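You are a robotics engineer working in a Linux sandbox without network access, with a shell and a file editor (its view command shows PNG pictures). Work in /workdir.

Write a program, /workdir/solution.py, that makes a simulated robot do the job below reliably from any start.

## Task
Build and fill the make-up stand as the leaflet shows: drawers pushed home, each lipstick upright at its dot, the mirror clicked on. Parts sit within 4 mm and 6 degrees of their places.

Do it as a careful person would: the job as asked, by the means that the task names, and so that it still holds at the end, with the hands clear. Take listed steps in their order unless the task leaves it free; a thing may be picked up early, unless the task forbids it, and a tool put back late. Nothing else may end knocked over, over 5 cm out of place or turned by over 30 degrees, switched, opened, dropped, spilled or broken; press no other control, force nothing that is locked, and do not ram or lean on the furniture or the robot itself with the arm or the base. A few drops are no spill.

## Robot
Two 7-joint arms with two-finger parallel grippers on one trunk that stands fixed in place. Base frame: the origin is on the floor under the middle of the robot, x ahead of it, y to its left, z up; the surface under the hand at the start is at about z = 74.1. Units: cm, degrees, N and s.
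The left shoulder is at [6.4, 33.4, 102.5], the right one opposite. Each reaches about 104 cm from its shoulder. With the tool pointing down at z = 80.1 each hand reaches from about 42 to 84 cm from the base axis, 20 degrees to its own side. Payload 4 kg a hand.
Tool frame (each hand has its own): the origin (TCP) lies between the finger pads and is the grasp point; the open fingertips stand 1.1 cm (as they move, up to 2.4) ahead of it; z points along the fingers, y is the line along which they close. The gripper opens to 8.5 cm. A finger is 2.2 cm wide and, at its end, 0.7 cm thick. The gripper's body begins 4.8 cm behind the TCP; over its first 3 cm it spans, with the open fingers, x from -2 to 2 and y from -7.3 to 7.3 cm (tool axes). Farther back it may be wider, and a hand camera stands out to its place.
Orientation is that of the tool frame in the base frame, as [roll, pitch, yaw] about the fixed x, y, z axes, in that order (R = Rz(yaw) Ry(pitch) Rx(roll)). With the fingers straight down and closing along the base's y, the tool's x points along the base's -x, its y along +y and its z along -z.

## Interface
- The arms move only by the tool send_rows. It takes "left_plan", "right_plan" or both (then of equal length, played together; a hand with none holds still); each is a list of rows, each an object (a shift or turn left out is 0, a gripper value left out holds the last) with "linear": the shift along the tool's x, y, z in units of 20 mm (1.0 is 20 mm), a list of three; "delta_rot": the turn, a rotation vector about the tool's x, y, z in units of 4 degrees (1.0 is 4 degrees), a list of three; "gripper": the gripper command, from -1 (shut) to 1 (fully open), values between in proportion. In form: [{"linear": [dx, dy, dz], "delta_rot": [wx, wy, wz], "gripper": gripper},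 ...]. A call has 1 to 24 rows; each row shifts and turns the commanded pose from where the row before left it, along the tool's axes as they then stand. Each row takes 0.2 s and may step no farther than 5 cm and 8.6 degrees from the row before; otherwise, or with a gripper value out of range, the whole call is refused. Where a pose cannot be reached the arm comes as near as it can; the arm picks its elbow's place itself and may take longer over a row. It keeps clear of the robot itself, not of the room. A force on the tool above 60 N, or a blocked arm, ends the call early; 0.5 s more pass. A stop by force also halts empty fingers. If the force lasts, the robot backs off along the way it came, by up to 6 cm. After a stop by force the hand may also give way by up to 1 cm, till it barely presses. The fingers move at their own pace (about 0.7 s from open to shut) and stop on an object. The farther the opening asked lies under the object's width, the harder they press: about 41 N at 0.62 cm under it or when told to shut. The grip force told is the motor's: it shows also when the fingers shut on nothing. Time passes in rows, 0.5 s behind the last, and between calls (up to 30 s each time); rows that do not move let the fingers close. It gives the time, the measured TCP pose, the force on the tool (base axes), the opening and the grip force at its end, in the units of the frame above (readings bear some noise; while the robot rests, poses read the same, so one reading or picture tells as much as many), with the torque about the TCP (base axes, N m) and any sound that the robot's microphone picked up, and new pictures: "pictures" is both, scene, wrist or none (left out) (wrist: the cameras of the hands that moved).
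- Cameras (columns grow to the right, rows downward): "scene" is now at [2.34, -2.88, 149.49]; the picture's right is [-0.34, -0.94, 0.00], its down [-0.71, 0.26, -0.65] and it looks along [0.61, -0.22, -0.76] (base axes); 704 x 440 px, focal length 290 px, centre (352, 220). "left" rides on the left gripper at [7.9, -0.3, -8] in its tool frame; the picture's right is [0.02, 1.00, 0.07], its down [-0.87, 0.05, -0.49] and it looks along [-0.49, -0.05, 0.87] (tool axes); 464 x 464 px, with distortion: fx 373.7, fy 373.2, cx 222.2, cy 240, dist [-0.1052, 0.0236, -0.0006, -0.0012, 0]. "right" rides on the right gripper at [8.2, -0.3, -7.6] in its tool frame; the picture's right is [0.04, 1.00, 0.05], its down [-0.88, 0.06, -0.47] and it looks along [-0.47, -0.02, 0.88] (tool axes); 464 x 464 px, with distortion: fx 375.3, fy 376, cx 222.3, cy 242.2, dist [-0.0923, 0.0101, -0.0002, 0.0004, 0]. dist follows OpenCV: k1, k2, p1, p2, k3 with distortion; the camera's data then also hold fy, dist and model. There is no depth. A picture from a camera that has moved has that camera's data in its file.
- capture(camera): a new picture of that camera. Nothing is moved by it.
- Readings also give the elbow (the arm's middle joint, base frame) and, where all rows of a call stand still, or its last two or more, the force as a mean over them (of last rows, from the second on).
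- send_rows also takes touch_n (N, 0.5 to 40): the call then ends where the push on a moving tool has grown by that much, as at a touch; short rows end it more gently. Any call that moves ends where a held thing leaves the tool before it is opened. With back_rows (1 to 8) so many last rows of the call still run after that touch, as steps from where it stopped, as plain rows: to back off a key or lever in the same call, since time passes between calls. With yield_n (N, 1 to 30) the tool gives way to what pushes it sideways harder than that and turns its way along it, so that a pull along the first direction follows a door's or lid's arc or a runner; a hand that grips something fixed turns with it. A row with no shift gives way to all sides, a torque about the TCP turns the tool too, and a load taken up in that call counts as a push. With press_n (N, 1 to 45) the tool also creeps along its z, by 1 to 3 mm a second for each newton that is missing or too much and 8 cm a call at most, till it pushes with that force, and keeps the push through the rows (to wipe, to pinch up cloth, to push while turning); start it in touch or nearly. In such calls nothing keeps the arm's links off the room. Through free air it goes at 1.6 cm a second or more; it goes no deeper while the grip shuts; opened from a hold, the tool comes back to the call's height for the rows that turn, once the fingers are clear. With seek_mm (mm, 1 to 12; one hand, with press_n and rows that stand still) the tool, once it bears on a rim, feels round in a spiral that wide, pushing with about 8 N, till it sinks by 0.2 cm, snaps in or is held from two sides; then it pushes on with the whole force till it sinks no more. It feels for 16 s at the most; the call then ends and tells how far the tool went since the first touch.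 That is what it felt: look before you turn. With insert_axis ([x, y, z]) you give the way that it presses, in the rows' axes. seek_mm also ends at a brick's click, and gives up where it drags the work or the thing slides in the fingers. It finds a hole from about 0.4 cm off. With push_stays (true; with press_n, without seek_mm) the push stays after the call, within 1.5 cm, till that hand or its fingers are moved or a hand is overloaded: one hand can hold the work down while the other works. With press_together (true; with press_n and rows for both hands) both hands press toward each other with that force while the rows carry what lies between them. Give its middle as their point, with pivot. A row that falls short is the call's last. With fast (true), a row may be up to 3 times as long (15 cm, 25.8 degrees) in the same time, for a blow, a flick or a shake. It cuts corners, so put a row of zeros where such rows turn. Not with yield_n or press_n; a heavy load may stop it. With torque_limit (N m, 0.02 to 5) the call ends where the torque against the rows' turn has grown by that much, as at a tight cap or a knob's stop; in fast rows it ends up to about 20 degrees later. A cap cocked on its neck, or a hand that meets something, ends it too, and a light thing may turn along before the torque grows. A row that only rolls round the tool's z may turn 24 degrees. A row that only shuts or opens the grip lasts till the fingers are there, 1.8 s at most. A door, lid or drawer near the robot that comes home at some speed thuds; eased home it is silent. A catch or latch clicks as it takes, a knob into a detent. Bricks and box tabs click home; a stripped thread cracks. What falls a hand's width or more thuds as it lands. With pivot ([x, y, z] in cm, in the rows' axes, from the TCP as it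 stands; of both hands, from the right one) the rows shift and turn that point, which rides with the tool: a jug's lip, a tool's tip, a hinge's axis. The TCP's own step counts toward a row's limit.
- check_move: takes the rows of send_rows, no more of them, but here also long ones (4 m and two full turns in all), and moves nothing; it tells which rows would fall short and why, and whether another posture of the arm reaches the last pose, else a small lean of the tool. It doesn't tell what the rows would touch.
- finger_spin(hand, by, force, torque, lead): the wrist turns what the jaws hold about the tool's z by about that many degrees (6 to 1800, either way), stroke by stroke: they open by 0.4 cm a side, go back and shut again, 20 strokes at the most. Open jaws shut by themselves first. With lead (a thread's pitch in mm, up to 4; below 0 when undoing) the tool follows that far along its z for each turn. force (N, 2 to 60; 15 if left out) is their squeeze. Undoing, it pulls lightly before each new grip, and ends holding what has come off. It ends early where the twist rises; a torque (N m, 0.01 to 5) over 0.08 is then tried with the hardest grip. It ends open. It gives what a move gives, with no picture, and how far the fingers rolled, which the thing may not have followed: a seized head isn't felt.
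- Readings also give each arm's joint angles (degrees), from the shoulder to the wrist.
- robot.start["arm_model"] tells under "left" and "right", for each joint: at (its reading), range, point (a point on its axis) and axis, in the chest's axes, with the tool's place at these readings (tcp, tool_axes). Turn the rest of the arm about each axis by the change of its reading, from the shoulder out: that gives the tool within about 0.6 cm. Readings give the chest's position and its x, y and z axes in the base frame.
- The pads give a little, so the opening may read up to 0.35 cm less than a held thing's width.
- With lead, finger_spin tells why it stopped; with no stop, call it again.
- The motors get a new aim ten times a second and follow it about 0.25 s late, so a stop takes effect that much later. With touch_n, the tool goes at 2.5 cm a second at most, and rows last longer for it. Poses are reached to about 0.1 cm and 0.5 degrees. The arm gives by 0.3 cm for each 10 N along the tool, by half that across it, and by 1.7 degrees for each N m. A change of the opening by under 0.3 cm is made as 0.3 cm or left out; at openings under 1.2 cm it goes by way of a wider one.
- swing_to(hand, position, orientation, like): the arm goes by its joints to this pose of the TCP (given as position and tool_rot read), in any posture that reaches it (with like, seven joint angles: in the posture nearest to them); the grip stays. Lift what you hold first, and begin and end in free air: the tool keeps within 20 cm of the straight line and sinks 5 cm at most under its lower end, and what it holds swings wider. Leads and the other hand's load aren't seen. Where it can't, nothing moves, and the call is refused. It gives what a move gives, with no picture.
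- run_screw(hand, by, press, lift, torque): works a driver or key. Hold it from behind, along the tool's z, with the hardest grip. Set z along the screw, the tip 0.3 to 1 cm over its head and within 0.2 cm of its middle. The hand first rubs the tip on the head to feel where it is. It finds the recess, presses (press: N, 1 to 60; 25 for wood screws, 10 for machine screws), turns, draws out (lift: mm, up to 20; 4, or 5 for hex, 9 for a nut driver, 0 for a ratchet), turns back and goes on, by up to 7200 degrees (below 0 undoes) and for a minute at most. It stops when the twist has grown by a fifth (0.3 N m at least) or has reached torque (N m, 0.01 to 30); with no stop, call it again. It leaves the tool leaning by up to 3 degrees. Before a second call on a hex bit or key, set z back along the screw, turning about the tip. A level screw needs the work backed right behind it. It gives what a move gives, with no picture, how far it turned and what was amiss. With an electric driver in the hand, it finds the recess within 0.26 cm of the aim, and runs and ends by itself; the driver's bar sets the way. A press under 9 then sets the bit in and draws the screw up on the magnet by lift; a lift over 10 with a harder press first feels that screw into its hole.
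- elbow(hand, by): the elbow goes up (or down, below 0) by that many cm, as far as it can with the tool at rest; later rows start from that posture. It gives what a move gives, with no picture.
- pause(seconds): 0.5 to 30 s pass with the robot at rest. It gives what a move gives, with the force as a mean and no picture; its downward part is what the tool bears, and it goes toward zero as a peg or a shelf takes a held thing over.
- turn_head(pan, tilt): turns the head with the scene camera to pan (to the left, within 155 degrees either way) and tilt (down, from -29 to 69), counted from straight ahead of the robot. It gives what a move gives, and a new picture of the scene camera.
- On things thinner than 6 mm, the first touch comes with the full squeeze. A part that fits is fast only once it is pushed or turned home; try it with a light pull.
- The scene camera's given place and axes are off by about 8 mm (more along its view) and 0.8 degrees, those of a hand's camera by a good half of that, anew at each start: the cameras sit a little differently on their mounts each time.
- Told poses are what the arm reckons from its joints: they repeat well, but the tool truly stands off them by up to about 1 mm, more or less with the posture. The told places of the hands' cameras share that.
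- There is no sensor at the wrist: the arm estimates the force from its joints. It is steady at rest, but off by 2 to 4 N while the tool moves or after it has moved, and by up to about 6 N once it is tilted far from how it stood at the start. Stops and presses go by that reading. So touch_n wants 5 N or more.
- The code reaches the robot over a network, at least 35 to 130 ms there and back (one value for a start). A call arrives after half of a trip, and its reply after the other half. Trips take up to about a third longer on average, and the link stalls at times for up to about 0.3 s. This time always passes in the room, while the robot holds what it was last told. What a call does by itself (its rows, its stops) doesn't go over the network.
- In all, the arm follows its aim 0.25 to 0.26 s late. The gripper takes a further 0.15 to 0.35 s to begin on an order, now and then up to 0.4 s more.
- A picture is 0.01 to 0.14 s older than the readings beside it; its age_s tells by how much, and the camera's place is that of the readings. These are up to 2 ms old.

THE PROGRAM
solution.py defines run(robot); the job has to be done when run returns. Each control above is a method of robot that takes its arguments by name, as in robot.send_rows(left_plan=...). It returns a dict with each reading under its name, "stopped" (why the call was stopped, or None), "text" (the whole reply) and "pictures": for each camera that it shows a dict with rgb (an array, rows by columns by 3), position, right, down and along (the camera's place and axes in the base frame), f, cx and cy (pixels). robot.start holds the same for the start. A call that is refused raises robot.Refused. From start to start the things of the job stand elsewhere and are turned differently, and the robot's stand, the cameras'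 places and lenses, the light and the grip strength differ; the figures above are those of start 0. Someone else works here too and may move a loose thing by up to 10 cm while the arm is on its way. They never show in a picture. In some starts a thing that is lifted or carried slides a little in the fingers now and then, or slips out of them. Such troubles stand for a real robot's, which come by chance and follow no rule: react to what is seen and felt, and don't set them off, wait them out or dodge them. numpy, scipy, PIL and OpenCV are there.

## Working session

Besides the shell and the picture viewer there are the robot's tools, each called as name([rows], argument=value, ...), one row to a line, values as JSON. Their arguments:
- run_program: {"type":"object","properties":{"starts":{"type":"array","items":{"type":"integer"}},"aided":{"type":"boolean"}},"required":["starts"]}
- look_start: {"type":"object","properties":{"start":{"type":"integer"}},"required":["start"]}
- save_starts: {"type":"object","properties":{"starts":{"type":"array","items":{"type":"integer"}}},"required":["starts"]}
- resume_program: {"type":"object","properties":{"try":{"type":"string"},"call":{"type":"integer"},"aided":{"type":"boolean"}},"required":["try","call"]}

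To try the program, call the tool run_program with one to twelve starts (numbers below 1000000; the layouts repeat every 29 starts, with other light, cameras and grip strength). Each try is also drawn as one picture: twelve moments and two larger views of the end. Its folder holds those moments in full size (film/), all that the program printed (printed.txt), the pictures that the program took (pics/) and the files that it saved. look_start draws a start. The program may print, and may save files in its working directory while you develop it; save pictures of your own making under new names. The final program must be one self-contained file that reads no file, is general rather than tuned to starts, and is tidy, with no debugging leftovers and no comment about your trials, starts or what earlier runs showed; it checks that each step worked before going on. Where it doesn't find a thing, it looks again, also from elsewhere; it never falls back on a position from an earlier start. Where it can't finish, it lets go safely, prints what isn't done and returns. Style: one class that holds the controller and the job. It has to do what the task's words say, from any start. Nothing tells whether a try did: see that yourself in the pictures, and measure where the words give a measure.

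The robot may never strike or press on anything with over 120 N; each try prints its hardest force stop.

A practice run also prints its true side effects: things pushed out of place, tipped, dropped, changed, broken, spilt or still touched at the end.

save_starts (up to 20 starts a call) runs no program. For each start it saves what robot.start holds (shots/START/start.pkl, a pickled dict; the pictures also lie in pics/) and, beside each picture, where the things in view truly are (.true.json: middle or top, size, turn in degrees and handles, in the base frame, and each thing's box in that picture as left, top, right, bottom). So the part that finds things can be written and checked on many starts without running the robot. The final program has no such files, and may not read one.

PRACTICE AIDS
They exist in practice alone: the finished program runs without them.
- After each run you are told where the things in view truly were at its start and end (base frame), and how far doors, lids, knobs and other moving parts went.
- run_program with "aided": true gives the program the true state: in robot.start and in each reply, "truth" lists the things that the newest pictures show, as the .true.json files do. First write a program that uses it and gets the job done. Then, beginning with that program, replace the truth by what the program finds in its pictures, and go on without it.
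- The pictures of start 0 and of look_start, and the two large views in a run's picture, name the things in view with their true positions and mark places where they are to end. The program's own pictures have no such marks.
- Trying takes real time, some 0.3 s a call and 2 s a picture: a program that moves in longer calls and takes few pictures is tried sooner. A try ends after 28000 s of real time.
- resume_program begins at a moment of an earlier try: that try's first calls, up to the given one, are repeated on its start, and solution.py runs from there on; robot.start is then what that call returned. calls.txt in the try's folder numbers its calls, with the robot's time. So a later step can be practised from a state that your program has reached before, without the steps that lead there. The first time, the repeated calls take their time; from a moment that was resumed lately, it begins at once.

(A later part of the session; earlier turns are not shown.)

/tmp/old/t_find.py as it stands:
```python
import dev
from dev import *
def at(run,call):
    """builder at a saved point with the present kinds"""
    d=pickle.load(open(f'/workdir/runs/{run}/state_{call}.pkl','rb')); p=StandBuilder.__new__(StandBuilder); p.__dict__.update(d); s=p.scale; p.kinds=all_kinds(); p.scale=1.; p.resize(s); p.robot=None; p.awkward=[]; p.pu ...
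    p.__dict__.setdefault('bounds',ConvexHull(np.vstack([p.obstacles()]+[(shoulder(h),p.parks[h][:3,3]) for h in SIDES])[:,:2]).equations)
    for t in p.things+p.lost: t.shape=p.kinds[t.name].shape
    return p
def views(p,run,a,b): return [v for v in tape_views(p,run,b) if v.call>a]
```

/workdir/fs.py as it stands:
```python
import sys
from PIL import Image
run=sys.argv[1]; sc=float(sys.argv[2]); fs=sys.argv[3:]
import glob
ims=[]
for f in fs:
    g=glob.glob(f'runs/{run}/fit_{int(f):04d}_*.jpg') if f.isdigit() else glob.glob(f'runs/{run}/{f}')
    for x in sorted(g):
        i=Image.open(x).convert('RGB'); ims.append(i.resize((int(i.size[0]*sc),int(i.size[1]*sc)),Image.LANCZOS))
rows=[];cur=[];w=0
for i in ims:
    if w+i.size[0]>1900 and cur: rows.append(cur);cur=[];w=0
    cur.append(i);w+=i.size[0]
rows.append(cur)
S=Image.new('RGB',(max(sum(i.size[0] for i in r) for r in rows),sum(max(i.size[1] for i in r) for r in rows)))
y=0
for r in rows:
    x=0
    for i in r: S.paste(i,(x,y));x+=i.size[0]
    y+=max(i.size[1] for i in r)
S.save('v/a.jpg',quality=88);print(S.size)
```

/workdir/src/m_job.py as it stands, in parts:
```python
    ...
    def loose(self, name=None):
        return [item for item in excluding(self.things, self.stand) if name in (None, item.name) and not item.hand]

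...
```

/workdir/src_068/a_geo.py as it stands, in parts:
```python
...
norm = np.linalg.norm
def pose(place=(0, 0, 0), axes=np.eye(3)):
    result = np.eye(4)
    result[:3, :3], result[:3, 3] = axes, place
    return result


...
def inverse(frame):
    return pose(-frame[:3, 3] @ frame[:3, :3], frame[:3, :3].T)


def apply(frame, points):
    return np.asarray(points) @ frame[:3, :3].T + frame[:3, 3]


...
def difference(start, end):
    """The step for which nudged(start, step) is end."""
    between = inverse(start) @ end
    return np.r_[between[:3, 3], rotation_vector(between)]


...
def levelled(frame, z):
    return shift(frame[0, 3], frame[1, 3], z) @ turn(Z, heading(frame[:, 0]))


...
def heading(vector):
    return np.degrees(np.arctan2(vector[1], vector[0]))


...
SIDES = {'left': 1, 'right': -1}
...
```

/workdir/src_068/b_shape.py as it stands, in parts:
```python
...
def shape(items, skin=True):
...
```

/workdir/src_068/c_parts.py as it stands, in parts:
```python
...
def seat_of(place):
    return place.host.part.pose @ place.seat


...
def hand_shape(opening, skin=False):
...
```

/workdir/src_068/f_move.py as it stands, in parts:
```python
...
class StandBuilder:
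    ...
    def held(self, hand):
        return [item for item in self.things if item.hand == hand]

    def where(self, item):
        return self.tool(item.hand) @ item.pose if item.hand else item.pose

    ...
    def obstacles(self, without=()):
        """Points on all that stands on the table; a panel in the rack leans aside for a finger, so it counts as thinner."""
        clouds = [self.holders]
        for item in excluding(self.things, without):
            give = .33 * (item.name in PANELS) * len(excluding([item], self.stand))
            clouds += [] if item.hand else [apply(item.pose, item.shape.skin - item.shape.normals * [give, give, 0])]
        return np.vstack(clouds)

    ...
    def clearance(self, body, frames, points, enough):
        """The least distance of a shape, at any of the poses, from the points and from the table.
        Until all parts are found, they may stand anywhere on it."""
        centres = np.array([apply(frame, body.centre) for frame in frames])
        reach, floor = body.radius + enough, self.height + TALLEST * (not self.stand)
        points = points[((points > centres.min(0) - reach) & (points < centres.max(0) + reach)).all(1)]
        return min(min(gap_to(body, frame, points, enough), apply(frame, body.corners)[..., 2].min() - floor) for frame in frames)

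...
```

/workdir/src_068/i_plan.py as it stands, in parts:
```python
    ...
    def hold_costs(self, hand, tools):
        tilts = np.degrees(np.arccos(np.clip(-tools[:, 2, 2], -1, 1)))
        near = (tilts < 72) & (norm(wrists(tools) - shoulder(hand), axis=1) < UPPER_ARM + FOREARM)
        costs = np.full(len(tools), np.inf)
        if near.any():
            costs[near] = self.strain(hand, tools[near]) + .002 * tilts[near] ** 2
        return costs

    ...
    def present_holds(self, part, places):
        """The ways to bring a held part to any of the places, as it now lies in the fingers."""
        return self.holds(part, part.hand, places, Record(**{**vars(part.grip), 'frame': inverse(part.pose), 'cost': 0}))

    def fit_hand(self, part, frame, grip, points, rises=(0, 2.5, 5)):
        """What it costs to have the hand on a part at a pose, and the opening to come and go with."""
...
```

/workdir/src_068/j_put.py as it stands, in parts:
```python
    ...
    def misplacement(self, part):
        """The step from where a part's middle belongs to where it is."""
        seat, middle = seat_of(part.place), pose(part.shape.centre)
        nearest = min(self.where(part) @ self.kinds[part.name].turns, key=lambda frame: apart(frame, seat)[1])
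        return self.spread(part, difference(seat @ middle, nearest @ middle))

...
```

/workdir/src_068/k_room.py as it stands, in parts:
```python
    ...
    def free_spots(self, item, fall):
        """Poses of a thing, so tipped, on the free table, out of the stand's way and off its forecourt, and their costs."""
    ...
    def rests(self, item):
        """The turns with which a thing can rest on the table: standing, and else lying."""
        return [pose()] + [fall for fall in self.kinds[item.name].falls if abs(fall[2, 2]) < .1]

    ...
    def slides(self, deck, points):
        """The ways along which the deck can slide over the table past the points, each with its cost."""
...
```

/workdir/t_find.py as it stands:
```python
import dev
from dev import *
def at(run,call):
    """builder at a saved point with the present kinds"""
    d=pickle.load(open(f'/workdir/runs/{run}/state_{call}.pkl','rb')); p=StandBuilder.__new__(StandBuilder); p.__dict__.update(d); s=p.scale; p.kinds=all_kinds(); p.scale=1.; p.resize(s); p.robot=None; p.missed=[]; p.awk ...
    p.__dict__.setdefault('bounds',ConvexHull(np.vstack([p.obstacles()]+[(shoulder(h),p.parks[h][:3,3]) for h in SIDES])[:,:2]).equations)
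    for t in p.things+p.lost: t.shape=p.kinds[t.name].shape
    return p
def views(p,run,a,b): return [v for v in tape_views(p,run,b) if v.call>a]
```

run_program(starts=[170,171,172,173,174,175,176,177])

```text
start 170: the program ran to its end; ended at 1265 s after 760 calls; force stops 0; side effects: none; picture: runs/068_start170/film.png
truly, at the start (base frame, cm): make-up stand base middle [60.7, 18.6, 74.9], turned 139.0 degrees; upright panel middle [64.2, 63.2, 78.1], turned 118.0 degrees; upright panel middle [66.0, 59.8, 78.1], turned 117.0 degrees; upright panel middle [67.8, 56.4, 78.1], turned 118.0 degrees; white back panel middle [62.5, 66.7, 77.8], turned -153.0 degrees; pink drawer middle [45.9, 40.0, 76.9], turned -70.0 degrees; pink drawer middle [61.5, 41.5, 76.9], turned -83.0 degrees; top deck middle [92.6, -7.3, 76.0], turned 119.0 degrees; ruby lipstick middle [68.2, -3.8, 77.7], turned -74.0 degrees; rose lipstick middle [72.4, -16.4, 77.7], turned -98.0 degrees; coral lipstick middle [70.2, 2.5, 77.7], turned -107.0 degrees; plum lipstick middle [63.0, -7.2, 77.7], turned -96.0 degrees; cocoa lipstick middle [74.8, -10.7, 77.7], turned -54.0 degrees; onyx lipstick middle [74.3, -0.6, 77.7], turned 71.0 degrees; black powder brush middle [54.7, -2.4, 81.1], turned -99.0 degrees; teal shadow brush middle [58.7, -21.3, 80.3], turned 166.0 degrees
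truly, at the end (base frame, cm): make-up stand base middle [60.8, 18.6, 74.9], turned 139.0 degrees; upright panel middle [69.3, 11.0, 78.4], turned -41.0 degrees; upright panel middle [60.7, 18.5, 78.4], turned -40.0 degrees; upright panel middle [52.1, 25.9, 78.4], turned -40.0 degrees; white back panel middle [56.6, 13.7, 77.9], turned 139.0 degrees; pink drawer middle [65.5, 15.4, 78.2], turned 139.0 degrees; pink drawer middle [56.9, 22.8, 78.2], turned 139.0 degrees; top deck middle [60.5, 18.2, 82.9], turned 139.0 degrees; ruby lipstick middle [67.2, 12.7, 85.9], turned -69.0 degrees; rose lipstick middle [64.6, 15.0, 85.9], turned -95.0 degrees; coral lipstick middle [62.0, 17.3, 85.9], turned -111.0 degrees; plum lipstick middle [59.4, 19.5, 85.9], turned -47.0 degrees; cocoa lipstick middle [56.7, 21.7, 85.9], turned -64.0 degrees; onyx lipstick middle [54.2, 24.1, 85.9], turned 90.0 degrees; black powder brush middle [50.1, 21.0, 88.5], turned -50.0 degrees; teal shadow brush middle [53.4, 18.3, 87.7], turned -179.0 degrees
e.host.part.pose @ place.seat
           ^^^^^^^^^^^^^^^^^^^^
AttributeError: 'NoneType' object has no attribute 'pose'

calls 760 real 1292

start 171: the program ran to its end; ended at 813 s after 526 calls; force stops 0; side effects: none; picture: runs/068_start171/film.png
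truly, at the start (base frame, cm): make-up stand base middle [64.1, 16.6, 74.2], turned -62.0 degrees; upright panel middle [57.7, 61.9, 77.4], turned 133.0 degrees; upright panel middle [57.5, 58.9, 77.4], turned 134.0 degrees; upright panel middle [62.8, 56.4, 77.4], turned 133.0 degrees; white back panel middle [55.1, 64.6, 77.0], turned 43.0 degrees; pink drawer middle [45.8, 38.6, 76.1], turned 22.0 degrees; pink drawer middle [62.3, 43.9, 76.1], turned -80.0 degrees; top deck middle [92.2, 5.1, 75.3], turned 171.0 degrees; ruby lipstick middle [71.9, -1.3, 76.9], turned -112.0 degrees; rose lipstick middle [73.5, 2.3, 76.9], turned 37.0 degrees; coral lipstick middle [59.0, -11.7, 76.9], turned -91.0 degrees; plum lipstick middle [80.8, -27.6, 76.9], turned 25.0 degrees; cocoa lipstick middle [72.4, -8.7, 76.9], turned 5.0 degrees; onyx lipstick middle [60.4, -4.0, 76.9], turned -180.0 degrees; black powder brush middle [49.1, 2.0, 80.2], turned 138.0 degrees; teal shadow brush middle [50.5, -1.9, 79.5], turned 24.0 degrees
truly, at the end (base frame, cm): make-up stand base middle [63.6, 17.6, 74.2], turned -146.0 degrees; upright panel middle [54.5, 11.5, 77.6], turned 33.0 degrees; upright panel middle [63.7, 17.6, 77.6], turned 34.0 degrees; upright panel middle [72.8, 23.7, 77.6], turned 34.0 degrees; white back panel middle [67.1, 12.3, 77.1], turned 34.0 degrees; pink drawer middle [46.2, 38.3, 76.1], turned 24.0 degrees; pink drawer middle [62.3, 43.9, 76.1], turned -80.0 degrees; top deck middle [39.2, 60.6, 75.7], turned 152.0 degrees; ruby lipstick middle [71.9, -1.3, 76.9], turned -112.0 degrees; rose lipstick middle [73.5, 2.3, 76.9], turned 37.0 degrees; coral lipstick middle [59.0, -11.7, 76.9], turned -91.0 degrees; plum lipstick middle [80.8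, -27.6, 76.9], turned 25.0 degrees; cocoa lipstick middle [72.4, -8.7, 76.9], turned 5.0 degrees; onyx lipstick middle [60.4, -4.0, 76.9], turned -180.0 degrees; black powder brush middle [49.1, 2.0, 80.2], turned 138.0 degrees; teal shadow brush middle [50.5, -1.9, 79.5], turned 24.0 degrees
Mishap: the deck may have brushed the stand.
Mishap: the deck cannot be put down.
Mishap: the deck cannot be put down.
Mishap: the deck cannot be put down.
Mishap: the deck cannot be put down.
Mishap: the deck cannot be put down.
Mishap: the deck cannot be put down.
Mishap: the deck cannot be put down.
Mishap: the deck cannot be put down.
Mishap: the deck cannot be put down.
Not done: back panel, 15 more.
calls 526 real 1070

start 172: the program ran to its end; ended at 1474 s after 908 calls; force stops 0; side effects: none; picture: runs/068_start172/film.png
truly, at the start (base frame, cm): make-up stand base middle [70.6, 3.9, 73.7], turned 58.0 degrees; upright panel middle [66.4, 45.5, 76.9], turned 85.0 degrees; upright panel middle [66.1, 41.7, 76.9], turned 86.0 degrees; upright panel middle [65.7, 38.0, 76.9], turned 85.0 degrees; white back panel middle [66.7, 49.2, 76.5], turned 175.0 degrees; pink drawer middle [54.7, 25.4, 75.6], turned -82.0 degrees; pink drawer middle [71.6, 25.7, 75.6], turned -92.0 degrees; top deck middle [85.7, -23.0, 74.8], turned -70.0 degrees; ruby lipstick middle [71.5, -36.1, 76.4], turned -127.0 degrees; rose lipstick middle [63.5, -30.2, 76.4], turned 160.0 degrees; coral lipstick middle [62.6, -20.9, 76.4], turned -34.0 degrees; plum lipstick middle [66.9, -26.3, 76.4], turned -29.0 degrees; cocoa lipstick middle [63.7, -16.3, 76.4], turned -95.0 degrees; onyx lipstick middle [74.7, -27.8, 76.4], turned -49.0 degrees; black powder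 brush middle [51.7, -19.3, 79.7], turned -54.0 degrees; teal shadow brush middle [53.4, -23.2, 79.0], turned -65.0 degrees
truly, at the end (base frame, cm): make-up stand base middle [55.4, 0.8, 73.7], turned -76.0 degrees; upright panel middle [55.5, 0.9, 77.1], turned -75.0 degrees; upright panel middle [52.8, 11.7, 77.1], turned -76.0 degrees; upright panel middle [58.2, -9.9, 77.1], turned -75.0 degrees; white back panel middle [61.4, 2.3, 76.6], turned 104.0 degrees; pink drawer middle [56.1, -4.7, 76.9], turned -76.0 degrees; pink drawer middle [53.4, 6.0, 76.9], turned -76.0 degrees; top deck middle [55.9, 1.0, 81.6], turned -76.0 degrees; ruby lipstick middle [53.6, 9.1, 84.4], turned -83.0 degrees; rose lipstick middle [54.4, 5.8, 84.4], turned 116.0 degrees; coral lipstick middle [55.2, 2.5, 84.4], turned -4.0 degrees; plum lipstick middle [56.0, -0.8, 84.4], turned -16.0 degrees; cocoa lipstick middle [56.8, -4.1, 84.4], turned -66.0 degrees; onyx lipstick middle [57.8, -7.4, 84.4], turned 10.0 degrees; black powder brush middle [58.0, 11.2, 87.0], turned -160.0 degrees; teal shadow brush middle [59.0, 7.2, 86.2], turned -21.0 degrees
Mishap: the drawer is not where it was.
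Mishap: stopped in row 8 (right hand): the held thing left the tool.
The stand is built and filled.
calls 908 real 1504

start 173: the program ran to its end; ended at 1326 s after 776 calls; force stops 0; side effects: none; picture: runs/068_start173/film.png
truly, at the start (base frame, cm): make-up stand base middle [49.0, 12.6, 75.5], turned -154.0 degrees; upright panel middle [57.7, 55.8, 78.7], turned 117.0 degrees; upright panel middle [58.5, 53.6, 78.7], turned 120.0 degrees; upright panel middle [61.2, 49.1, 78.7], turned 117.0 degrees; white back panel middle [55.9, 59.2, 78.3], turned -153.0 degrees; pink drawer middle [43.8, 26.3, 77.4], turned 111.0 degrees; pink drawer middle [68.6, 29.9, 77.4], turned -102.0 degrees; top deck middle [84.1, -2.9, 76.5], turned -113.0 degrees; ruby lipstick middle [66.7, -13.5, 78.2], turned 18.0 degrees; rose lipstick middle [54.7, -30.4, 78.2], turned 101.0 degrees; coral lipstick middle [59.8, -15.3, 78.2], turned -146.0 degrees; plum lipstick middle [63.2, -18.3, 78.2], turned -5.0 degrees; cocoa lipstick middle [58.0, -43.2, 78.2], turned -93.0 degrees; onyx lipstick middle [62.6, -3.9, 78.2], turned -34.0 degrees; black powder brush middle [49.1, -1.3, 81.5], turned -49.0 degrees; teal shadow brush middle [49.3, -5.6, 80.8], turned 149.0 degrees
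truly, at the end (base frame, cm): make-up stand base middle [49.0, 12.5, 75.5], turned -155.0 degrees; upright panel middle [59.2, 17.2, 78.9], turned 25.0 degrees; upright panel middle [49.1, 12.4, 78.9], turned 26.0 degrees; upright panel middle [39.0, 7.6, 78.9], turned 26.0 degrees; pink drawer middle [53.8, 15.6, 78.7], turned -155.0 degrees; pink drawer middle [43.7, 10.8, 78.7], turned -155.0 degrees; top deck middle [49.3, 12.0, 83.4], turned -155.0 degrees; ruby lipstick middle [56.8, 16.0, 86.3], turned 13.0 degrees; rose lipstick middle [53.8, 14.5, 86.3], turned 142.0 degrees; coral lipstick middle [50.7, 13.0, 86.3], turned -150.0 degrees; plum lipstick middle [47.7, 11.5, 86.3], turned 20.0 degrees; cocoa lipstick middle [44.6, 10.1, 86.3], turned -38.0 degrees; onyx lipstick middle [41.5, 8.7, 86.3], turned -39.0 degrees; black powder brush middle [59.8, 12.0, 88.8], turned -68.0 degrees; teal shadow brush middle [46.5, 5.6, 88.1], turned 159.0 degrees; teal shadow brush middle [56.1, 10.3, 88.1], turned 29.0 degrees
The stand is built and filled.
calls 776 real 1308

start 174: the program ran to its end; ended at 1180 s after 716 calls; force stops 0; side effects: none; picture: runs/068_start174/film.png
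truly, at the start (base frame, cm): make-up stand base middle [65.2, -16.5, 74.8], turned 160.0 degrees; upright panel middle [72.3, 28.7, 78.0], turned 129.0 degrees; upright panel middle [75.9, 25.0, 78.0], turned 129.0 degrees; upright panel middle [78.3, 22.0, 78.0], turned 129.0 degrees; white back panel middle [71.1, 31.0, 77.6], turned -141.0 degrees; pink drawer middle [50.4, 5.2, 76.7], turned -121.0 degrees; pink drawer middle [72.1, 2.3, 76.7], turned -85.0 degrees; top deck middle [69.4, -49.9, 75.9], turned -76.0 degrees; ruby lipstick middle [36.5, -54.4, 77.5], turned 29.0 degrees; rose lipstick middle [53.4, -45.1, 77.5], turned 79.0 degrees; coral lipstick middle [61.9, -28.7, 77.5], turned 40.0 degrees; plum lipstick middle [49.6, -62.4, 77.5], turned -172.0 degrees; cocoa lipstick middle [45.1, -27.3, 77.5], turned -4.0 degrees; onyx lipstick middle [41.9, -23.6, 77.5], turned -83.0 degrees; black powder brush middle [44.7, -36.0, 80.9], turned 147.0 degrees; teal shadow brush middle [44.5, -40.3, 80.1], turned 172.0 degrees
truly, at the end (base frame, cm): make-up stand base middle [56.4, -16.7, 74.8], turned -172.0 degrees; upright panel middle [67.6, -15.1, 78.2], turned 9.0 degrees; upright panel middle [45.2, -18.5, 78.2], turned 9.0 degrees; upright panel middle [56.4, -16.8, 78.2], turned 9.0 degrees; pink drawer middle [61.8, -15.2, 78.1], turned -172.0 degrees; pink drawer middle [50.7, -16.9, 78.1], turned -172.0 degrees; top deck middle [56.5, -17.2, 82.8], turned -171.0 degrees; ruby lipstick middle [64.9, -15.5, 85.7], turned 68.0 degrees; rose lipstick middle [61.5, -16.0, 85.7], turned 103.0 degrees; coral lipstick middle [58.1, -16.6, 85.7], turned -26.0 degrees; plum lipstick middle [54.7, -17.1, 85.7], turned -117.0 degrees; cocoa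 lipstick middle [51.3, -17.6, 85.7], turned -85.0 degrees; onyx lipstick middle [47.9, -18.2, 85.7], turned -74.0 degrees; black powder brush middle [47.7, -23.2, 88.3], turned 170.0 degrees; teal shadow brush middle [62.5, -20.9, 87.5], turned 136.0 degrees; teal shadow brush middle [51.8, -22.5, 87.5], turned 10.0 degrees
The stand is built and filled.
calls 716 real 1231

start 175: the program ran to its end; ended at 1473 s after 884 calls; force stops 0; side effects: none; picture: runs/068_start175/film.png
truly, at the start (base frame, cm): make-up stand base middle [69.8, -5.7, 74.9], turned -92.0 degrees; upright panel middle [64.9, 32.9, 78.2], turned 95.0 degrees; upright panel middle [65.2, 29.0, 78.2], turned 95.0 degrees; upright panel middle [65.6, 25.0, 78.2], turned 95.0 degrees; white back panel middle [64.5, 36.8, 77.8], turned -175.0 degrees; pink drawer middle [52.1, 0.7, 76.9], turned -50.0 degrees; pink drawer middle [71.2, 16.4, 76.9], turned -94.0 degrees; top deck middle [83.6, -39.2, 76.0], turned -69.0 degrees; ruby lipstick middle [54.0, -24.8, 77.8], turned -98.0 degrees; rose lipstick middle [62.4, -23.1, 77.8], turned 103.0 degrees; coral lipstick middle [67.6, -47.4, 77.8], turned -131.0 degrees; plum lipstick middle [60.4, -46.2, 77.8], turned -131.0 degrees; cocoa lipstick middle [54.3, -13.8, 77.8], turned -64.0 degrees; onyx lipstick middle [59.5, -32.4, 77.8], turned -111.0 degrees; black powder brush middle [48.7, -26.3, 81.2], turned -79.0 degrees; teal shadow brush middle [49.9, -30.5, 80.4], turned 128.0 degrees
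truly, at the end (base frame, cm): make-up stand base middle [61.4, -5.7, 74.9], turned -90.0 degrees; upright panel middle [61.5, 5.8, 78.4], turned 90.0 degrees; upright panel middle [61.5, -5.7, 78.4], turned 91.0 degrees; upright panel middle [61.5, -17.3, 78.4], turned 91.0 degrees; pink drawer middle [60.7, -11.6, 78.3], turned -90.0 degrees; pink drawer middle [60.7, 0.0, 78.3], turned -90.0 degrees; top deck middle [61.9, -5.7, 83.1], turned -90.0 degrees; ruby lipstick middle [61.6, 3.1, 86.1], turned -40.0 degrees; rose lipstick middle [61.6, -0.4, 86.1], turned 118.0 degrees; coral lipstick middle [61.7, -3.9, 86.1], turned -114.0 degrees; plum lipstick middle [61.6, -7.5, 86.1], turned -147.0 degrees; cocoa lipstick middle [61.7, -11.0, 86.1], turned -65.0 degrees; onyx lipstick middle [61.7, -14.6, 86.1], turned -81.0 degrees; black powder brush middle [66.6, 4.1, 88.7], turned -78.0 degrees; teal shadow brush middle [66.6, -0.2, 87.9], turned 175.0 degrees; teal shadow brush middle [66.6, -11.2, 87.9], turned 73.0 degrees
Mishap: the back panel may have brushed the stand.
The stand is built and filled.
calls 884 real 1484

start 176: the program ran to its end; ended at 1586 s after 954 calls; force stops 0; side effects: none; picture: runs/068_start176/film.png
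truly, at the start (base frame, cm): make-up stand base middle [64.9, 18.9, 74.8], turned -78.0 degrees; upright panel middle [58.9, 63.1, 78.1], turned 136.0 degrees; upright panel middle [63.3, 59.7, 78.1], turned 135.0 degrees; upright panel middle [65.5, 58.9, 78.1], turned 136.0 degrees; white back panel middle [57.7, 65.2, 77.7], turned -135.0 degrees; pink drawer middle [45.2, 29.3, 76.8], turned -168.0 degrees; pink drawer middle [66.6, 42.2, 76.8], turned 101.0 degrees; top deck middle [85.3, -8.7, 75.9], turned -178.0 degrees; ruby lipstick middle [61.4, -8.5, 77.7], turned -128.0 degrees; rose lipstick middle [57.6, -25.6, 77.7], turned 74.0 degrees; coral lipstick middle [70.4, -21.4, 77.7], turned 24.0 degrees; plum lipstick middle [66.2, 3.3, 77.7], turned -41.0 degrees; cocoa lipstick middle [63.3, -15.7, 77.7], turned -98.0 degrees; onyx lipstick middle [65.4, -7.2, 77.7], turned -97.0 degrees; black powder brush middle [48.5, -0.1, 81.1], turned 77.0 degrees; teal shadow brush middle [49.3, -4.4, 80.3], turned -79.0 degrees
truly, at the end (base frame, cm): make-up stand base middle [62.6, 18.9, 74.8], turned -91.0 degrees; upright panel middle [62.8, 30.5, 78.3], turned 89.0 degrees; upright panel middle [62.6, 7.3, 78.3], turned 90.0 degrees; upright panel middle [62.7, 18.9, 78.3], turned 90.0 degrees; pink drawer middle [61.8, 13.1, 78.2], turned -91.0 degrees; pink drawer middle [62.0, 24.6, 78.2], turned -91.0 degrees; top deck middle [63.2, 18.9, 83.0], turned -91.0 degrees; ruby lipstick middle [63.0, 27.8, 86.0], turned -175.0 degrees; rose lipstick middle [62.9, 24.1, 86.0], turned -138.0 degrees; coral lipstick middle [62.9, 20.7, 86.0], turned -6.0 degrees; plum lipstick middle [62.9, 17.1, 86.0], turned -42.0 degrees; cocoa lipstick middle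 [62.9, 13.5, 86.0], turned -114.0 degrees; onyx lipstick middle [62.8, 10.0, 86.0], turned -81.0 degrees; black powder brush middle [68.0, 28.6, 88.6], turned 106.0 degrees; teal shadow brush middle [68.0, 24.4, 87.8], turned -35.0 degrees; teal shadow brush middle [67.9, 13.3, 87.9], turned 132.0 degrees
Mishap: the upright is not where it was.
Mishap: the left arm did not follow its way.
Mishap: stopped in row 11 (left hand): the held thing left the tool.
The stand is built and filled.
calls 954 real 1568

start 177: the program ran to its end; ended at 1368 s after 856 calls; force stops 0; side effects: none; picture: runs/068_start177/film.png
truly, at the start (base frame, cm): make-up stand base middle [72.0, -0.1, 74.8], turned -87.0 degrees; upright panel middle [75.0, 46.1, 78.0], turned 78.0 degrees; upright panel middle [74.2, 42.3, 78.0], turned 78.0 degrees; upright panel middle [73.3, 38.6, 78.0], turned 78.0 degrees; white back panel middle [75.8, 49.8, 77.6], turned 168.0 degrees; pink drawer middle [53.3, 7.8, 76.7], turned -66.0 degrees; pink drawer middle [71.8, 25.8, 76.7], turned -13.0 degrees; top deck middle [74.5, -37.0, 75.9], turned 76.0 degrees; ruby lipstick middle [56.8, -6.8, 77.5], turned -132.0 degrees; rose lipstick middle [63.1, -18.2, 77.5], turned -139.0 degrees; coral lipstick middle [63.8, -32.9, 77.5], turned 57.0 degrees; plum lipstick middle [62.1, -44.4, 77.5], turned 23.0 degrees; cocoa lipstick middle [56.8, -16.6, 77.5], turned -79.0 degrees; onyx lipstick middle [60.2, -30.4, 77.5], turned -50.0 degrees; black powder brush middle [51.6, -12.1, 80.9], turned -61.0 degrees; teal shadow brush middle [49.0, -31.1, 80.1], turned -165.0 degrees
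truly, at the end (base frame, cm): make-up stand base middle [57.6, 5.9, 74.8], turned -85.0 degrees; upright panel middle [57.7, 5.9, 78.2], turned -84.0 degrees; upright panel middle [58.7, -5.4, 78.2], turned -84.0 degrees; upright panel middle [56.7, 17.2, 78.2], turned 95.0 degrees; white back panel middle [63.9, 6.4, 77.7], turned 95.0 degrees; pink drawer middle [57.5, 0.1, 78.1], turned -85.0 degrees; pink drawer middle [56.4, 11.4, 78.1], turned -85.0 degrees; top deck middle [58.1, 5.9, 82.7], turned -85.0 degrees; ruby lipstick middle [57.1, 14.6, 85.7], turned 84.0 degrees; rose lipstick middle [57.3, 11.0, 85.7], turned -119.0 degrees; coral lipstick middle [57.6, 7.5, 85.7], turned -4.0 degrees; plum lipstick middle [57.9, 4.2, 85.7], turned 73.0 degrees; cocoa lipstick middle [58.3, 0.7, 85.7], turned 1.0 degrees; onyx lipstick middle [58.5, -2.8, 85.7], turned -26.0 degrees; black powder brush middle [61.8, 15.9, 88.3], turned -158.0 degrees; teal shadow brush middle [62.2, 11.7, 87.5], turned -116.0 degrees
Mishap: stopped in row 9 (right hand): the held thing left the tool.
The stand is built and filled.
calls 856 real 1390
```

```bash
cd /workdir && tail -30 runs/068_start170/printed.txt | cut -c1-200; tail -60 runs/068_start170/log.txt | grep -v "   \. \|look_at" | cut -c1-200 | tail -36
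```

```text
e.host.part.pose @ place.seat
           ^^^^^^^^^^^^^^^^^^^^
AttributeError: 'NoneType' object has no attribute 'pose'

calls 760 real 1292
742 1273s POINT end
755 1284s still deck 0.68 1491.61 [-0.03 -0.02 -0.01 -0.5 -0.05 -0.15]
755 1284s measure deck 0.71 [0.03 -0.02 0.02 0.08 0.05 0.15] [-0.03 0.04 -0.03 -0.09 -0.07 -0.07] [0 0.01 0.03 -0.02 -0.03 0.03] [0 0.01 0.02 -0.02 -0.04 0.03]
755 1284s still mirror 0.67 379.69 [0.04 -0.07 0.02 -1.34 -0.07 0.26]
755 1284s still post 0.59 46.91 [0.01 0.04 0 0.01 -0.13 -0.12]
760 1292s measure post 0.46 [-0.08 0.05 0 0.06 -0.12 -0.49] [0 -0.01 0 0.01 0 0]
760 1292s still powder brush 0.73 87.11 [-0.02 0.04 -0.03 -0.25 -0.32 0]
760 1292s still powder brush 0.75 83.61 [-0.03 -0.01 0.05 -0.39 0.08 0]
760 1292s still shadow brush 0.77 87.30 [0.12 0.07 0.04 -0.04 -0.12 0]
760 1292s still shadow brush 0.68 110.83 [0.06 -0.02 0.01 -0.32 0.2 0]
760 1292s still rose lipstick 0.66 145.59 [0.01 0.07 0.08 0.4 0.35 0]
760 1292s still cocoa lipstick 0.68 123.69 [-0.01 0.07 0 0.78 -0.06 0]
760 1292s still plum lipstick 0.74 136.41 [0.01 0.07 0.02 0.65 -0.41 0]
760 1292s still onyx lipstick 0.72 126.01 [-0.02 0.05 -0.06 0.36 -0.04 0]
760 1292s still ruby lipstick 0.83 105.73 [0.01 -0.03 -0.05 -0.24 -0.32 0]
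760 1292s still coral lipstick 0.72 151.38 [0.06 0.04 0.01 0.32 -0.66 0]
760 1292s still drawer 0.59 31.52 [0.06 0.06 0 -0.03 -0.09 -0.01]
760 1292s still drawer 0.64 88.62 [0.11 0.53 -0.06 -0.83 0.02 -1.13]
760 1292s Traceback (most recent call last):
  File "solution.py", line 2633, in run
    builder.run()
    ~~~~~~~~~~~^^
  File "solution.py", line 2516, in run
    self.work()
    ~~~~~~~~~^^
  File "solution.py", line 2506, in work
    log('FINAL', *[w for part in self.stand[1:] for w in (part.name[:4], round(norm(self.misplacement(part)[:3]), 2), round(norm(self.misplacement(part)[3:])))])  #D
                                                                                    ~~~~~~~~~~~~~~~~~^^^^^^
  File "solution.py", line 1925, in misplacement
    seat, middle = seat_of(part.place), pose(part.shape.centre)
                   ~~~~~~~^^^^^^^^^^^^
  File "solution.py", line 512, in seat_of
    return place.host.part.pose @ place.seat
           ^^^^^^^^^^^^^^^^^^^^
AttributeError: 'NoneType' object has no attribute 'pose'
```

```bash
cd /workdir && grep -v "   \. \|look_at\|likeliest\| plan " runs/068_start171/log.txt | awk '$1>=150' | grep -v "still .* 0\.[6-9]" | cut -c1-220 | head -60
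```

```text
150 366s measure upright 0.77 [-0.01 -0.02 0.02 0.03 -0.02 0.07] base 0.81 [-0.02 -0.03 -0.02 -0.03 -0.01 0] [0.04 0.06 -0.06 0.01 -0.02 -0.03]
154 373s short upright 0.04
161 390s measure upright 0.70 [0 0.03 -0.03 0.24 0 0] base 0.75 [-0.06 0 -0.01 -0.02 -0.06 0.03] [-0.01 -0.03 -0.03 0.03 -0.05 -0.03]
165 394s measure upright 0.69 [0.02 -0.02 0.07 0.1 0.29 -0.19] base 0.80 [0.01 0.01 -0.01 -0.08 -0.06 -0.06] [-0.01 -0.03 -0.03 0.03 -0.07 -0.01]
165 394s PLACED upright [-0.03 -0.06 -0.09 -0.34 -0.15 -0.54]
165 394s POINT 4
165 395s CHOSEN back panel left [-5 0 5.5] 0 1.86 3.00 left [-5 0 5.5] 0 2.42 3.00 meet None cost 4.28
170 400s measure back panel 0.92 [0 0 0 -0.04 0 0]
183 421s measure back panel 0.81 [-0.06 0 -0.07 -0.05 0.03 -0.01] base 0.71 [0 0 0.02 0.01 0.01 0.07] [0.02 0.04 0 -0.07 0.02 0.02]
189 456s short back panel 0.23
191 459s measure back panel 0.85 [-0.03 0 -0.07 -0.08 0.05 0] base 0.74 [-0.04 0.01 -0.01 0.19 0.08 -0.03] [0.04 0.03 0 -0.03 0 0.05]
195 463s measure back panel 0.90 [0 0.02 0.05 0.39 -0.14 -0.27] base 0.71 [0.01 0.02 0.03 0.1 -0.01 0.18] [0.02 0.02 -0.01 -0.04 -0.01 -0.01]
195 463s PLACED back panel [-0.04 -0.01 -0.05 -0.27 0.03 -0.26]
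195 463s POINT 5
195 465s CHOSEN deck left [7 -0.3 2.7] 30 28.41 5.30 left [7 -0.3 2.7] 30 30.89 5.30 meet None cost 59.30
199 470s measure deck 0.80 [0 0 0 0 0.03 0]
204 481s measure deck 0.72 [0.01 0 0 0.04 -0.17 0.03]
208 494s ELBOW left [67 36 40 112 32 14 -82] [39 32 0 111 72 32 -116]
211 502s measure deck 0.64 [0 -0.01 -0.02 -0.16 -0.05 -0.01] base 0.70 [0.27 -0.05 -0.06 0.02 0 -0.51] [0.03 0.04 -0.01 -0.04 -0.01 -0.03]
211 502s SWUNG deck [0.6 0.05 -1.88 0.36 -16.04 -0.4] -0.42
213 511s MISHAP the deck may have brushed the stand work>advance>carry_out>insert
213 511s POINT mishap
245 574s still base 0.11 706.40 [-0.22 -0.3 -0.08 1 -0.87 5.74]
252 584s measure base 0.11 [-0.17 -0.12 0.04 -0.21 0.46 4.29] [0.01 0.01 0 -0.01 0.02 0.01]
252 588s measure base 0.65 [-0.01 0.04 0.01 0.02 0.01 0.08] [0 -0.02 -0.01 -0.01 0.04 -0.05] [0.01 -0.01 -0.02 -0.01 0.06 -0.05] [-0.05 0.01 0.03 -0.05 -0.02 0.08]
252 588s UNSEATED back panel [-0.01 0.42 -0.04 -3.46 0.02 0.02]
252 589s still post 0.58 46.57 [0.08 0.22 0 -0.25 0.07 -0.14]
260 606s measure post 0.61 [-0.01 0.03 -0.04 0.05 0.31 1.25] [-0.01 0.02 0 -0.01 -0.01 0]
260 608s MISHAP the deck cannot be put down take_stock>lay_down
260 608s POINT mishap
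288 653s ELBOW right [76 44 35 62 -4 58 40] [60 42 0 61 26 60 23]
290 655s measure base 0.69 [-0.05 0.13 -0.05 -0.17 0.03 0.02] [0.05 -0.01 -0.06 0.03 0.14 -0.03] [0.05 -0.01 -0.06 0.02 0.14 -0.04] [0.06 -0.01 0.03 -0.09 0.07 0.02]
290 659s MISHAP the deck cannot be put down take_stock>lay_down
290 659s POINT mishap
319 707s measure base 0.72 [-0.06 0.06 -0.14 -0.19 0.08 -0.03] [0.04 0.02 -0.08 -0.08 0.11 -0.02] [0.04 0.02 -0.07 -0.08 0.11 -0.02] [-0.02 0.02 -0.02 -0.05 -0.05 -0.05]
319 708s still post 0.58 42.73 [0.04 0.08 0.01 -0.08 -0.02 -0.23]
326 722s measure post 0.60 [0.02 0.05 -0.02 -0.38 0.24 -1.88] [0 -0.01 -0.01 0.01 0 0]
326 724s MISHAP the deck cannot be put down take_stock>lay_down
326 724s POINT mishap
354 766s ELBOW right [77 45 38 62 -7 58 42] [60 42 0 61 26 60 23]
356 769s measure base 0.68 [-0.02 0.14 -0.01 0.01 -0.04 0.05] [0.06 0.02 -0.08 0.02 0.11 -0.03] [0.06 0.02 -0.06 0.02 0.1 -0.03] [0.04 0.01 0.02 -0.08 0.06 -0.04]
356 771s MISHAP the deck cannot be put down take_stock>lay_down
356 771s POINT mishap
385 818s measure base 0.67 [-0.04 0.11 -0.01 0.03 -0.02 0.05] [0.06 -0.01 -0.06 0.04 0.09 -0.03] [0.06 -0.01 -0.05 0.03 0.09 -0.04] [0.04 -0.01 0.04 -0.06 0.05 -0.02]
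385 820s MISHAP the deck cannot be put down take_stock>lay_down
385 820s POINT mishap
414 870s measure base 0.71 [-0.03 0.1 -0.1 -0.07 -0.02 0.06] [0.04 0.03 -0.06 -0.09 0.1 -0.04] [0.04 0.03 -0.06 -0.09 0.1 -0.03] [-0.04 0.01 0.01 -0.05 -0.01 -0.01]
414 873s MISHAP the deck cannot be put down take_stock>lay_down
414 873s POINT mishap
434 907s ELBOW right [76 36 40 80 -21 43 78] [53 32 0 79 16 43 50]
445 922s measure base 0.67 [-0.03 0.14 0.02 0.01 -0.06 0.11] [0.06 0.01 -0.09 0.04 0.09 -0.05] [0.06 0.01 -0.07 0.02 0.1 -0.06] [0.04 0.01 0.03 -0.08 0.06 -0.06]
445 923s still post 0.59 45.25 [0.05 -0.06 -0.02 0.15 -0.26 0.07]
452 936s measure post 0.75 [-0.05 -0.06 0 -0.32 0.31 0.95] [0 0.02 0 -0.01 0.01 0]
452 938s MISHAP the deck cannot be put down take_stock>lay_down
452 938s POINT mishap
480 980s measure base 0.68 [-0.03 0.13 0 0 -0.03 0.07] [0.06 0 -0.08 0.03 0.1 -0.04] [0.06 0.01 -0.07 0.02 0.1 -0.05] [0.03 0 0.03 -0.08 0.05 -0.07]
480 983s MISHAP the deck cannot be put down take_stock>lay_down
480 983s POINT mishap
509 1032s measure base 0.72 [-0.08 0.09 -0.11 -0.1 0.03 0.01] [0.07 0.01 -0.07 -0.08 0.12 -0.02] [0.06 0.01 -0.07 -0.07 0.12 -0.02] [-0.04 0.01 0.02 -0.05 0.03 -0.02]
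509 1033s still post 0.59 43.86 [0.02 0.11 -0.01 -0.08 -0.03 -0.14]
```

```bash
cd /workdir && cat > t_dk.py <<'EOF'
from t_find import *
import dev
p=at('068_start171',260)
item=p.held('left')[0]
print(p.where(item).round(2)); print('in hand', difference(item.grip.frame, inverse(item.pose)).round(2))
tilted = inverse(levelled(p.where(item), 0)) @ p.where(item)
for fall in p.rests(item)+[tilted]:
    spots,costs=p.free_spots(item,fall)
    print(len(spots), [(s[:2,3].round().tolist(), round(heading(s[:,0])), round(c)) for s,c in zip(spots,costs)][:12])
    holds=p.present_holds(item,spots); print(len(holds))
    for h in holds[:6]:
        pts=p.obstacles()
        tool=h.pose@h.grip.frame
        print('  ',h.pose[:2,3], round(h.cost,1), p.fit_hand(item,h.pose,h.grip,pts), p.clearance(hand_shape(4.),[tool],pts,1.5), p.clearance(hand_shape(4.),[tool],np.zeros((1,3)),1.5))
p=at('068_start171',195)
deck=p.loose('deck')[0]; deck.place=[q for q in p.places if q.name=='deck'][0]
pts=p.obstacles([deck])
sl=list(p.slides(deck,pts)); print(len(sl))
middles = np.array([grip.frame for grip in p.kinds['deck'].grips if norm(grip.point[:2]) < 1])
puts={hand: p.hold_costs(hand, seat_of(deck.place) @ middles) for hand in SIDES}
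print({h:v.min() for h,v in puts.items()})
r=sorted([(e+min((p.hold_costs(h,w[-1]@middles)+puts[h]).min() for h in SIDES), e, w[-1][:2,3].round().tolist(), round(heading(w[-1][:,0])), [round(p.hold_costs(h,w[-1]@middles).min()) if p.hold_costs(h,w[-1]@middles).min()<1e9 else None for h in SIDES]) for e,w in sl], key=lambda t:t[0])
for x in r[:6]: print(x)
EOF
python t_dk.py 2>&1 | tail -40 | cut -c1-420; python fs.py 068_start171 .5 204 211
```

```text
[[-0.57 -0.    0.82 46.01]
 [ 0.   -1.   -0.   58.28]
 [ 0.82  0.    0.57 99.57]
 [ 0.    0.    0.    1.  ]]
in hand [-0.94  0.02 -0.16  0.38 25.42  0.01]
42 [([86.0, 2.0], 90, 32), ([86.0, 0.0], -90, 33), ([86.0, -2.0], 90, 33), ([88.0, 0.0], -90, 33), ([86.0, -4.0], 90, 34), ([88.0, -2.0], -90, 34), ([86.0, -6.0], 90, 35), ([88.0, -4.0], -90, 35), ([90.0, 4.0], 90, 35), ([90.0, 6.0], 180, 35), ([86.0, -8.0], 90, 35), ([88.0, -6.0], -90, 35)]
4
   [90.27  6.26] 9.2 (inf, None) -0.724534154285426 1.087291468320501
   [88.27  4.26] 10.8 (inf, None) -1.0902384667706544 1.087291468320501
   [90.    6.37] 15.9 (inf, None) -0.5677420161549325 1.087291468320501
   [90.    2.37] 17.7 (inf, None) -0.9664820955321503 1.087291468320501
60 [([87.0, 6.0], 180, 27), ([89.0, 6.0], 180, 29), ([87.0, 7.0], -135, 29), ([87.0, 7.0], 135, 29), ([86.0, 7.0], 90, 29), ([88.0, 7.0], 90, 30), ([88.0, 3.0], -90, 30), ([89.0, 7.0], 135, 30), ([87.0, 0.0], 180, 31), ([91.0, 6.0], 180, 31), ([89.0, 2.0], 180, 31), ([89.0, 7.0], -45, 31)]
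0
2
Traceback (most recent call last):
  File "/workdir/t_dk.py", line 19, in <module>
    middles = np.array([grip.frame for grip in p.kinds['deck'].grips if norm(grip.point[:2]) < 1])
                        ^^^^^^^^^^
AttributeError: 'types.SimpleNamespace' object has no attribute 'frame'
(1392, 464)
```

View /workdir/runs/068_start171/film.png

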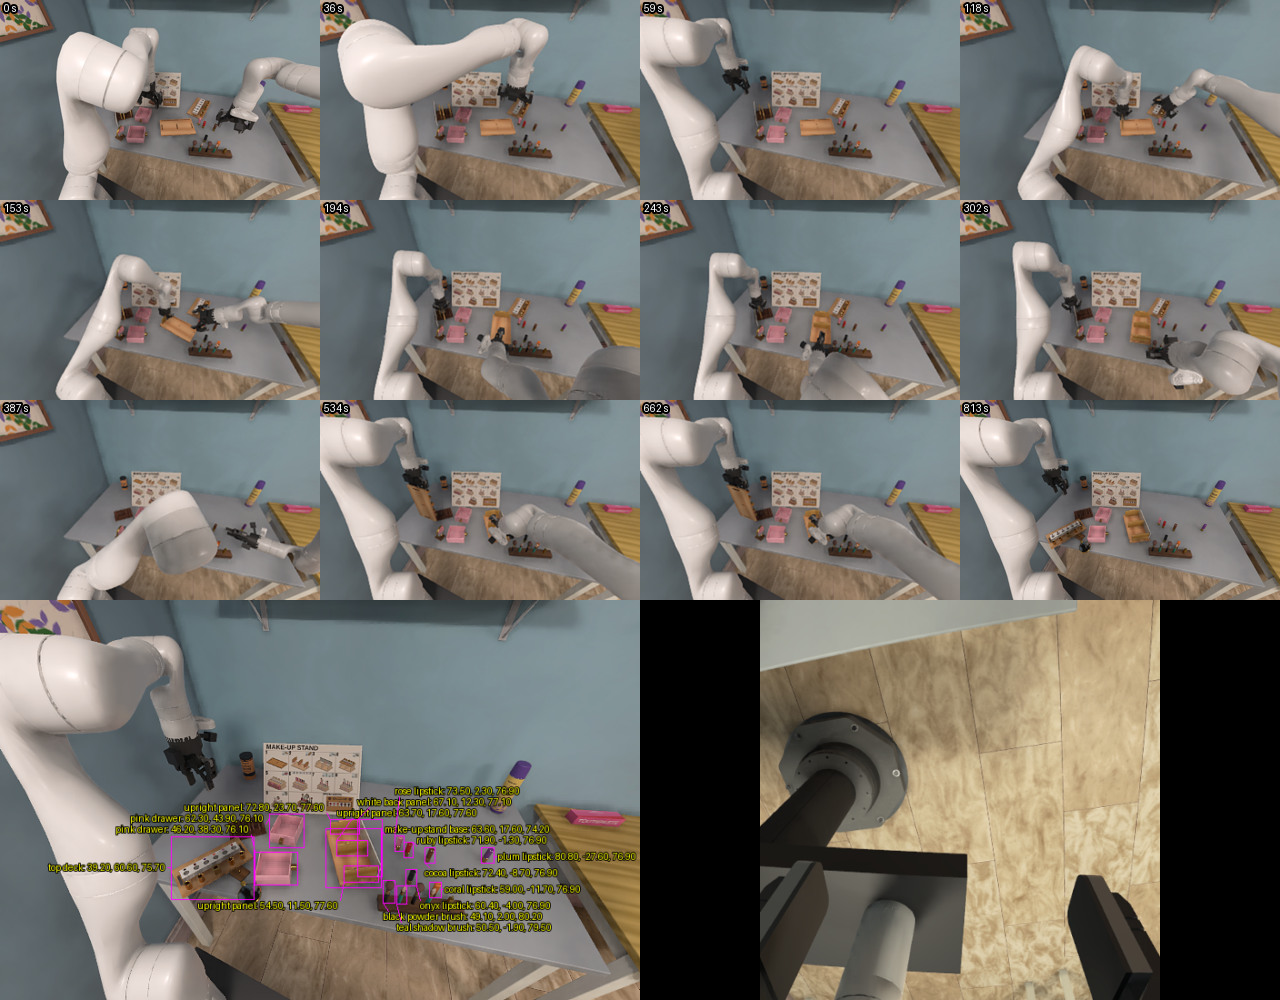

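```bash
cd /workdir && for r in runs/05[4-9]_* runs/06[0-8]_*; do grep -h "CHOSEN deck\|PULL\|SWUNG deck" $r/log.txt 2>/dev/null | awk -v r=$(basename $r) '{ if ($3=="CHOSEN") s=s" | "$5" "$6" "$9" c"$NF; else s=s" | "$3} END {if (s ~ /\[-?(7|2.8)|PULL|SWUNG|5.2/) print r, s}'; done | cut -c1-200; grep "still back" runs/068_start171/log.txt | cut -c1-120; cat > t_dk2.py <<'EOF'
from t_find import *
import glob,re
for f in sorted(glob.glob('runs/068_start171/state_*.pkl'), key=lambda s:int(re.findall(r'\d+',s)[-1])):
    c=int(re.findall(r'\d+',f)[-1])
    if c<195: continue
    p=at('068_start171',c)
    b=[t for t in p.things if t.name=='back panel'][0]
    print(c,p.misplacement(b).round(2), apply(b.pose,b.shape.centre).round(2), apply(p.base.pose,p.base.shape.centre).round(2), round(heading(p.base.pose[:,0]),1), round(p.scale,3))
EOF
python t_dk2.py
```

```text
055_start119  | right [-2.8 0 c11.06
056_start119  | right [-2.8 0 c15.67
057_start123  | left [2.8 30 c17.52 | SWUNG
057_start125  | right [-2.8 -30 c48.28
057_start128  | right [2.8 30 c15.79
057_start129  | right [-2.8 0 c11.95
057_start130  | right [0 -20 c18.69 | SWUNG
058_start130  | right [0 -15 c47.02 | PULL | right [2.8 10 c12.63 | right [2.8 0 c7.36 | SWUNG | right [2.8 10 c17.76
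058_start137  | right [0 -40 c92.21 | PULL | right [2.8 40 c30.16 | PULL | right [2.8 30 c21.38
058_start140  | right [0 -10 c43.91 | PULL | right [2.8 0 c13.98
058_start143  | right [0 30 c52.36 | PULL | right [-2.8 -20 c16.53
058_start146  | right [0 30 c47.40 | PULL | right [-2.8 -20 c25.26 | PULL | right [-2.8 -20 c16.57
058_start150  | right [0 55 c65.45 | PULL | right [2.8 20 c17.16
058_start153  | right [-2.8 -30 c17.30
058_start155  | right [2.8 20 c23.78 | PULL | right [2.8 0 c7.27
060_start130  | right [0 -20 c44.77 | PULL | right [0 10 c11.57
060_start141  | right [0 -30 c52.56 | PULL | left [0 50 c31.15
060_start142  | left [7 30 c58.98
060_start179  | right [0 55 c96.26 | PULL | right [0 30 c31.80
061_start136  | right [0 -30 c62.35 | PULL | right [0 -10 c17.40
061_start139  | right [0 25 c49.08 | PULL | right [0 -10 c14.86
061_start144  | right [2.8 30 c49.58 | PULL | right [0 20 c16.67
062_start144  | right [2.8 30 c50.05 | PULL | right [0 20 c16.52
062_start152  | left [0 30 c26.23 | PULL | left [0 30 c18.50
062_start156  | right [0 -30 c25.59 | PULL | right [0 -20 c15.23
064_start152  | left [0 30 c26.17 | PULL | left [0 30 c18.70
064_start159  | right [0 -15 c47.15 | PULL | right [0 10 c10.57
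064_start166  | right [0 -40 c79.52 | PULL | right [0 40 c22.83 | PULL | right [0 40 c21.58
065_start164  | right [0 30 c19.54 | right [0 30 c24.01 | PULL | right [0 20 c14.12 | right [0 30 c22.75 | right [0 20 c17.96
065_start165  | right [0 -30 c62.06 | PULL | right [0 -10 c17.35
065_start168  | right [0 25 c47.38 | PULL | right [0 20 c15.67
065_start169  | right [0 -10 c43.91 | PULL | right [0 10 c17.59
068_start170  | right [0 -30 c52.82 | PULL | left [0 50 c36.76
068_start171  | left [7 30 c59.30 | SWUNG
068_start172  | right [0 30 c52.24 | PULL | right [0 -20 c16.02
068_start173  | right [2.8 30 c50.46 | PULL | right [0 20 c15.99
068_start175  | right [0 30 c47.00 | PULL | right [0 -20 c16.26
252 588s still back panel 0.83 429.05 [-0.03 -0.27 0.02 3.19 0.02 0.28]
252 588s still back panel 0.84 482.98 [-0.02 0.16 0.01 1.6 -0.01 -0.03]
290 656s still back panel 0.85 497.01 [0.02 -0.02 0.02 0.56 0.03 -0.04]
319 707s still back panel 0.81 490.14 [-0.03 -0.05 -0.06 -0.44 0.09 0]
356 769s still back panel 0.80 500.50 [0.02 0.01 0.03 0.21 -0.08 0]
385 818s still back panel 0.81 499.67 [0.03 0.02 -0.03 0.01 -0.06 0]
414 870s still back panel 0.80 490.92 [-0.04 -0.02 -0.03 -0.2 0.11 0.01]
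445 922s still back panel 0.82 500.50 [0.02 0 0.03 0.13 -0.07 0.01]
480 980s still back panel 0.82 497.89 [0 0.01 0.01 0.09 0.03 -0.02]
509 1032s still back panel 0.82 487.76 [0.02 0 -0.01 -0.12 0.06 0.01]
195 [-0.04 -0.01 -0.05 -0.27  0.03 -0.26] [65.77  7.52 77.1 ] [64.2  13.42 74.19] -165.5 0.934
213 [-0.04 -0.01 -0.05 -0.27  0.03 -0.26] [65.43  7.49 77.04] [63.92 13.4  74.13] -166.0 0.934
260 [ 0.01  0.35 -0.03 -5.06  0.03 -0.  ] [67.26 12.25 77.1 ] [63.7  17.65 74.2 ] -146.4 0.934
290 [-0.01  0.31 -0.03 -5.89 -0.04  0.01] [67.31 12.22 77.11] [63.75 17.58 74.18] -146.5 0.934
326 [-0.01  0.33 -0.15 -5.7  -0.08  0.04] [67.29 12.19 77.04] [63.74 17.55 74.2 ] -146.5 0.934
356 [-0.02  0.32 -0.1  -5.79 -0.09  0.01] [67.31 12.2  77.08] [63.75 17.56 74.2 ] -146.5 0.934
385 [-0.03  0.33 -0.1  -5.73 -0.06  0.03] [67.32 12.23 77.05] [63.75 17.59 74.18] -146.5 0.934
414 [-0.02  0.32 -0.16 -5.69 -0.1   0.03] [67.29 12.2  77.02] [63.74 17.56 74.2 ] -146.5 0.934
452 [-0.03  0.32 -0.12 -5.75 -0.1   0.01] [67.31 12.2  77.04] [63.75 17.55 74.19] -146.5 0.934
480 [-0.04  0.32 -0.12 -5.84 -0.13  0.01] [67.31 12.21 77.05] [63.74 17.55 74.19] -146.5 0.934
516 [-0.03  0.32 -0.18 -5.87 -0.11  0.03] [67.32 12.23 77.04] [63.76 17.57 74.22] -146.5 0.934
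```

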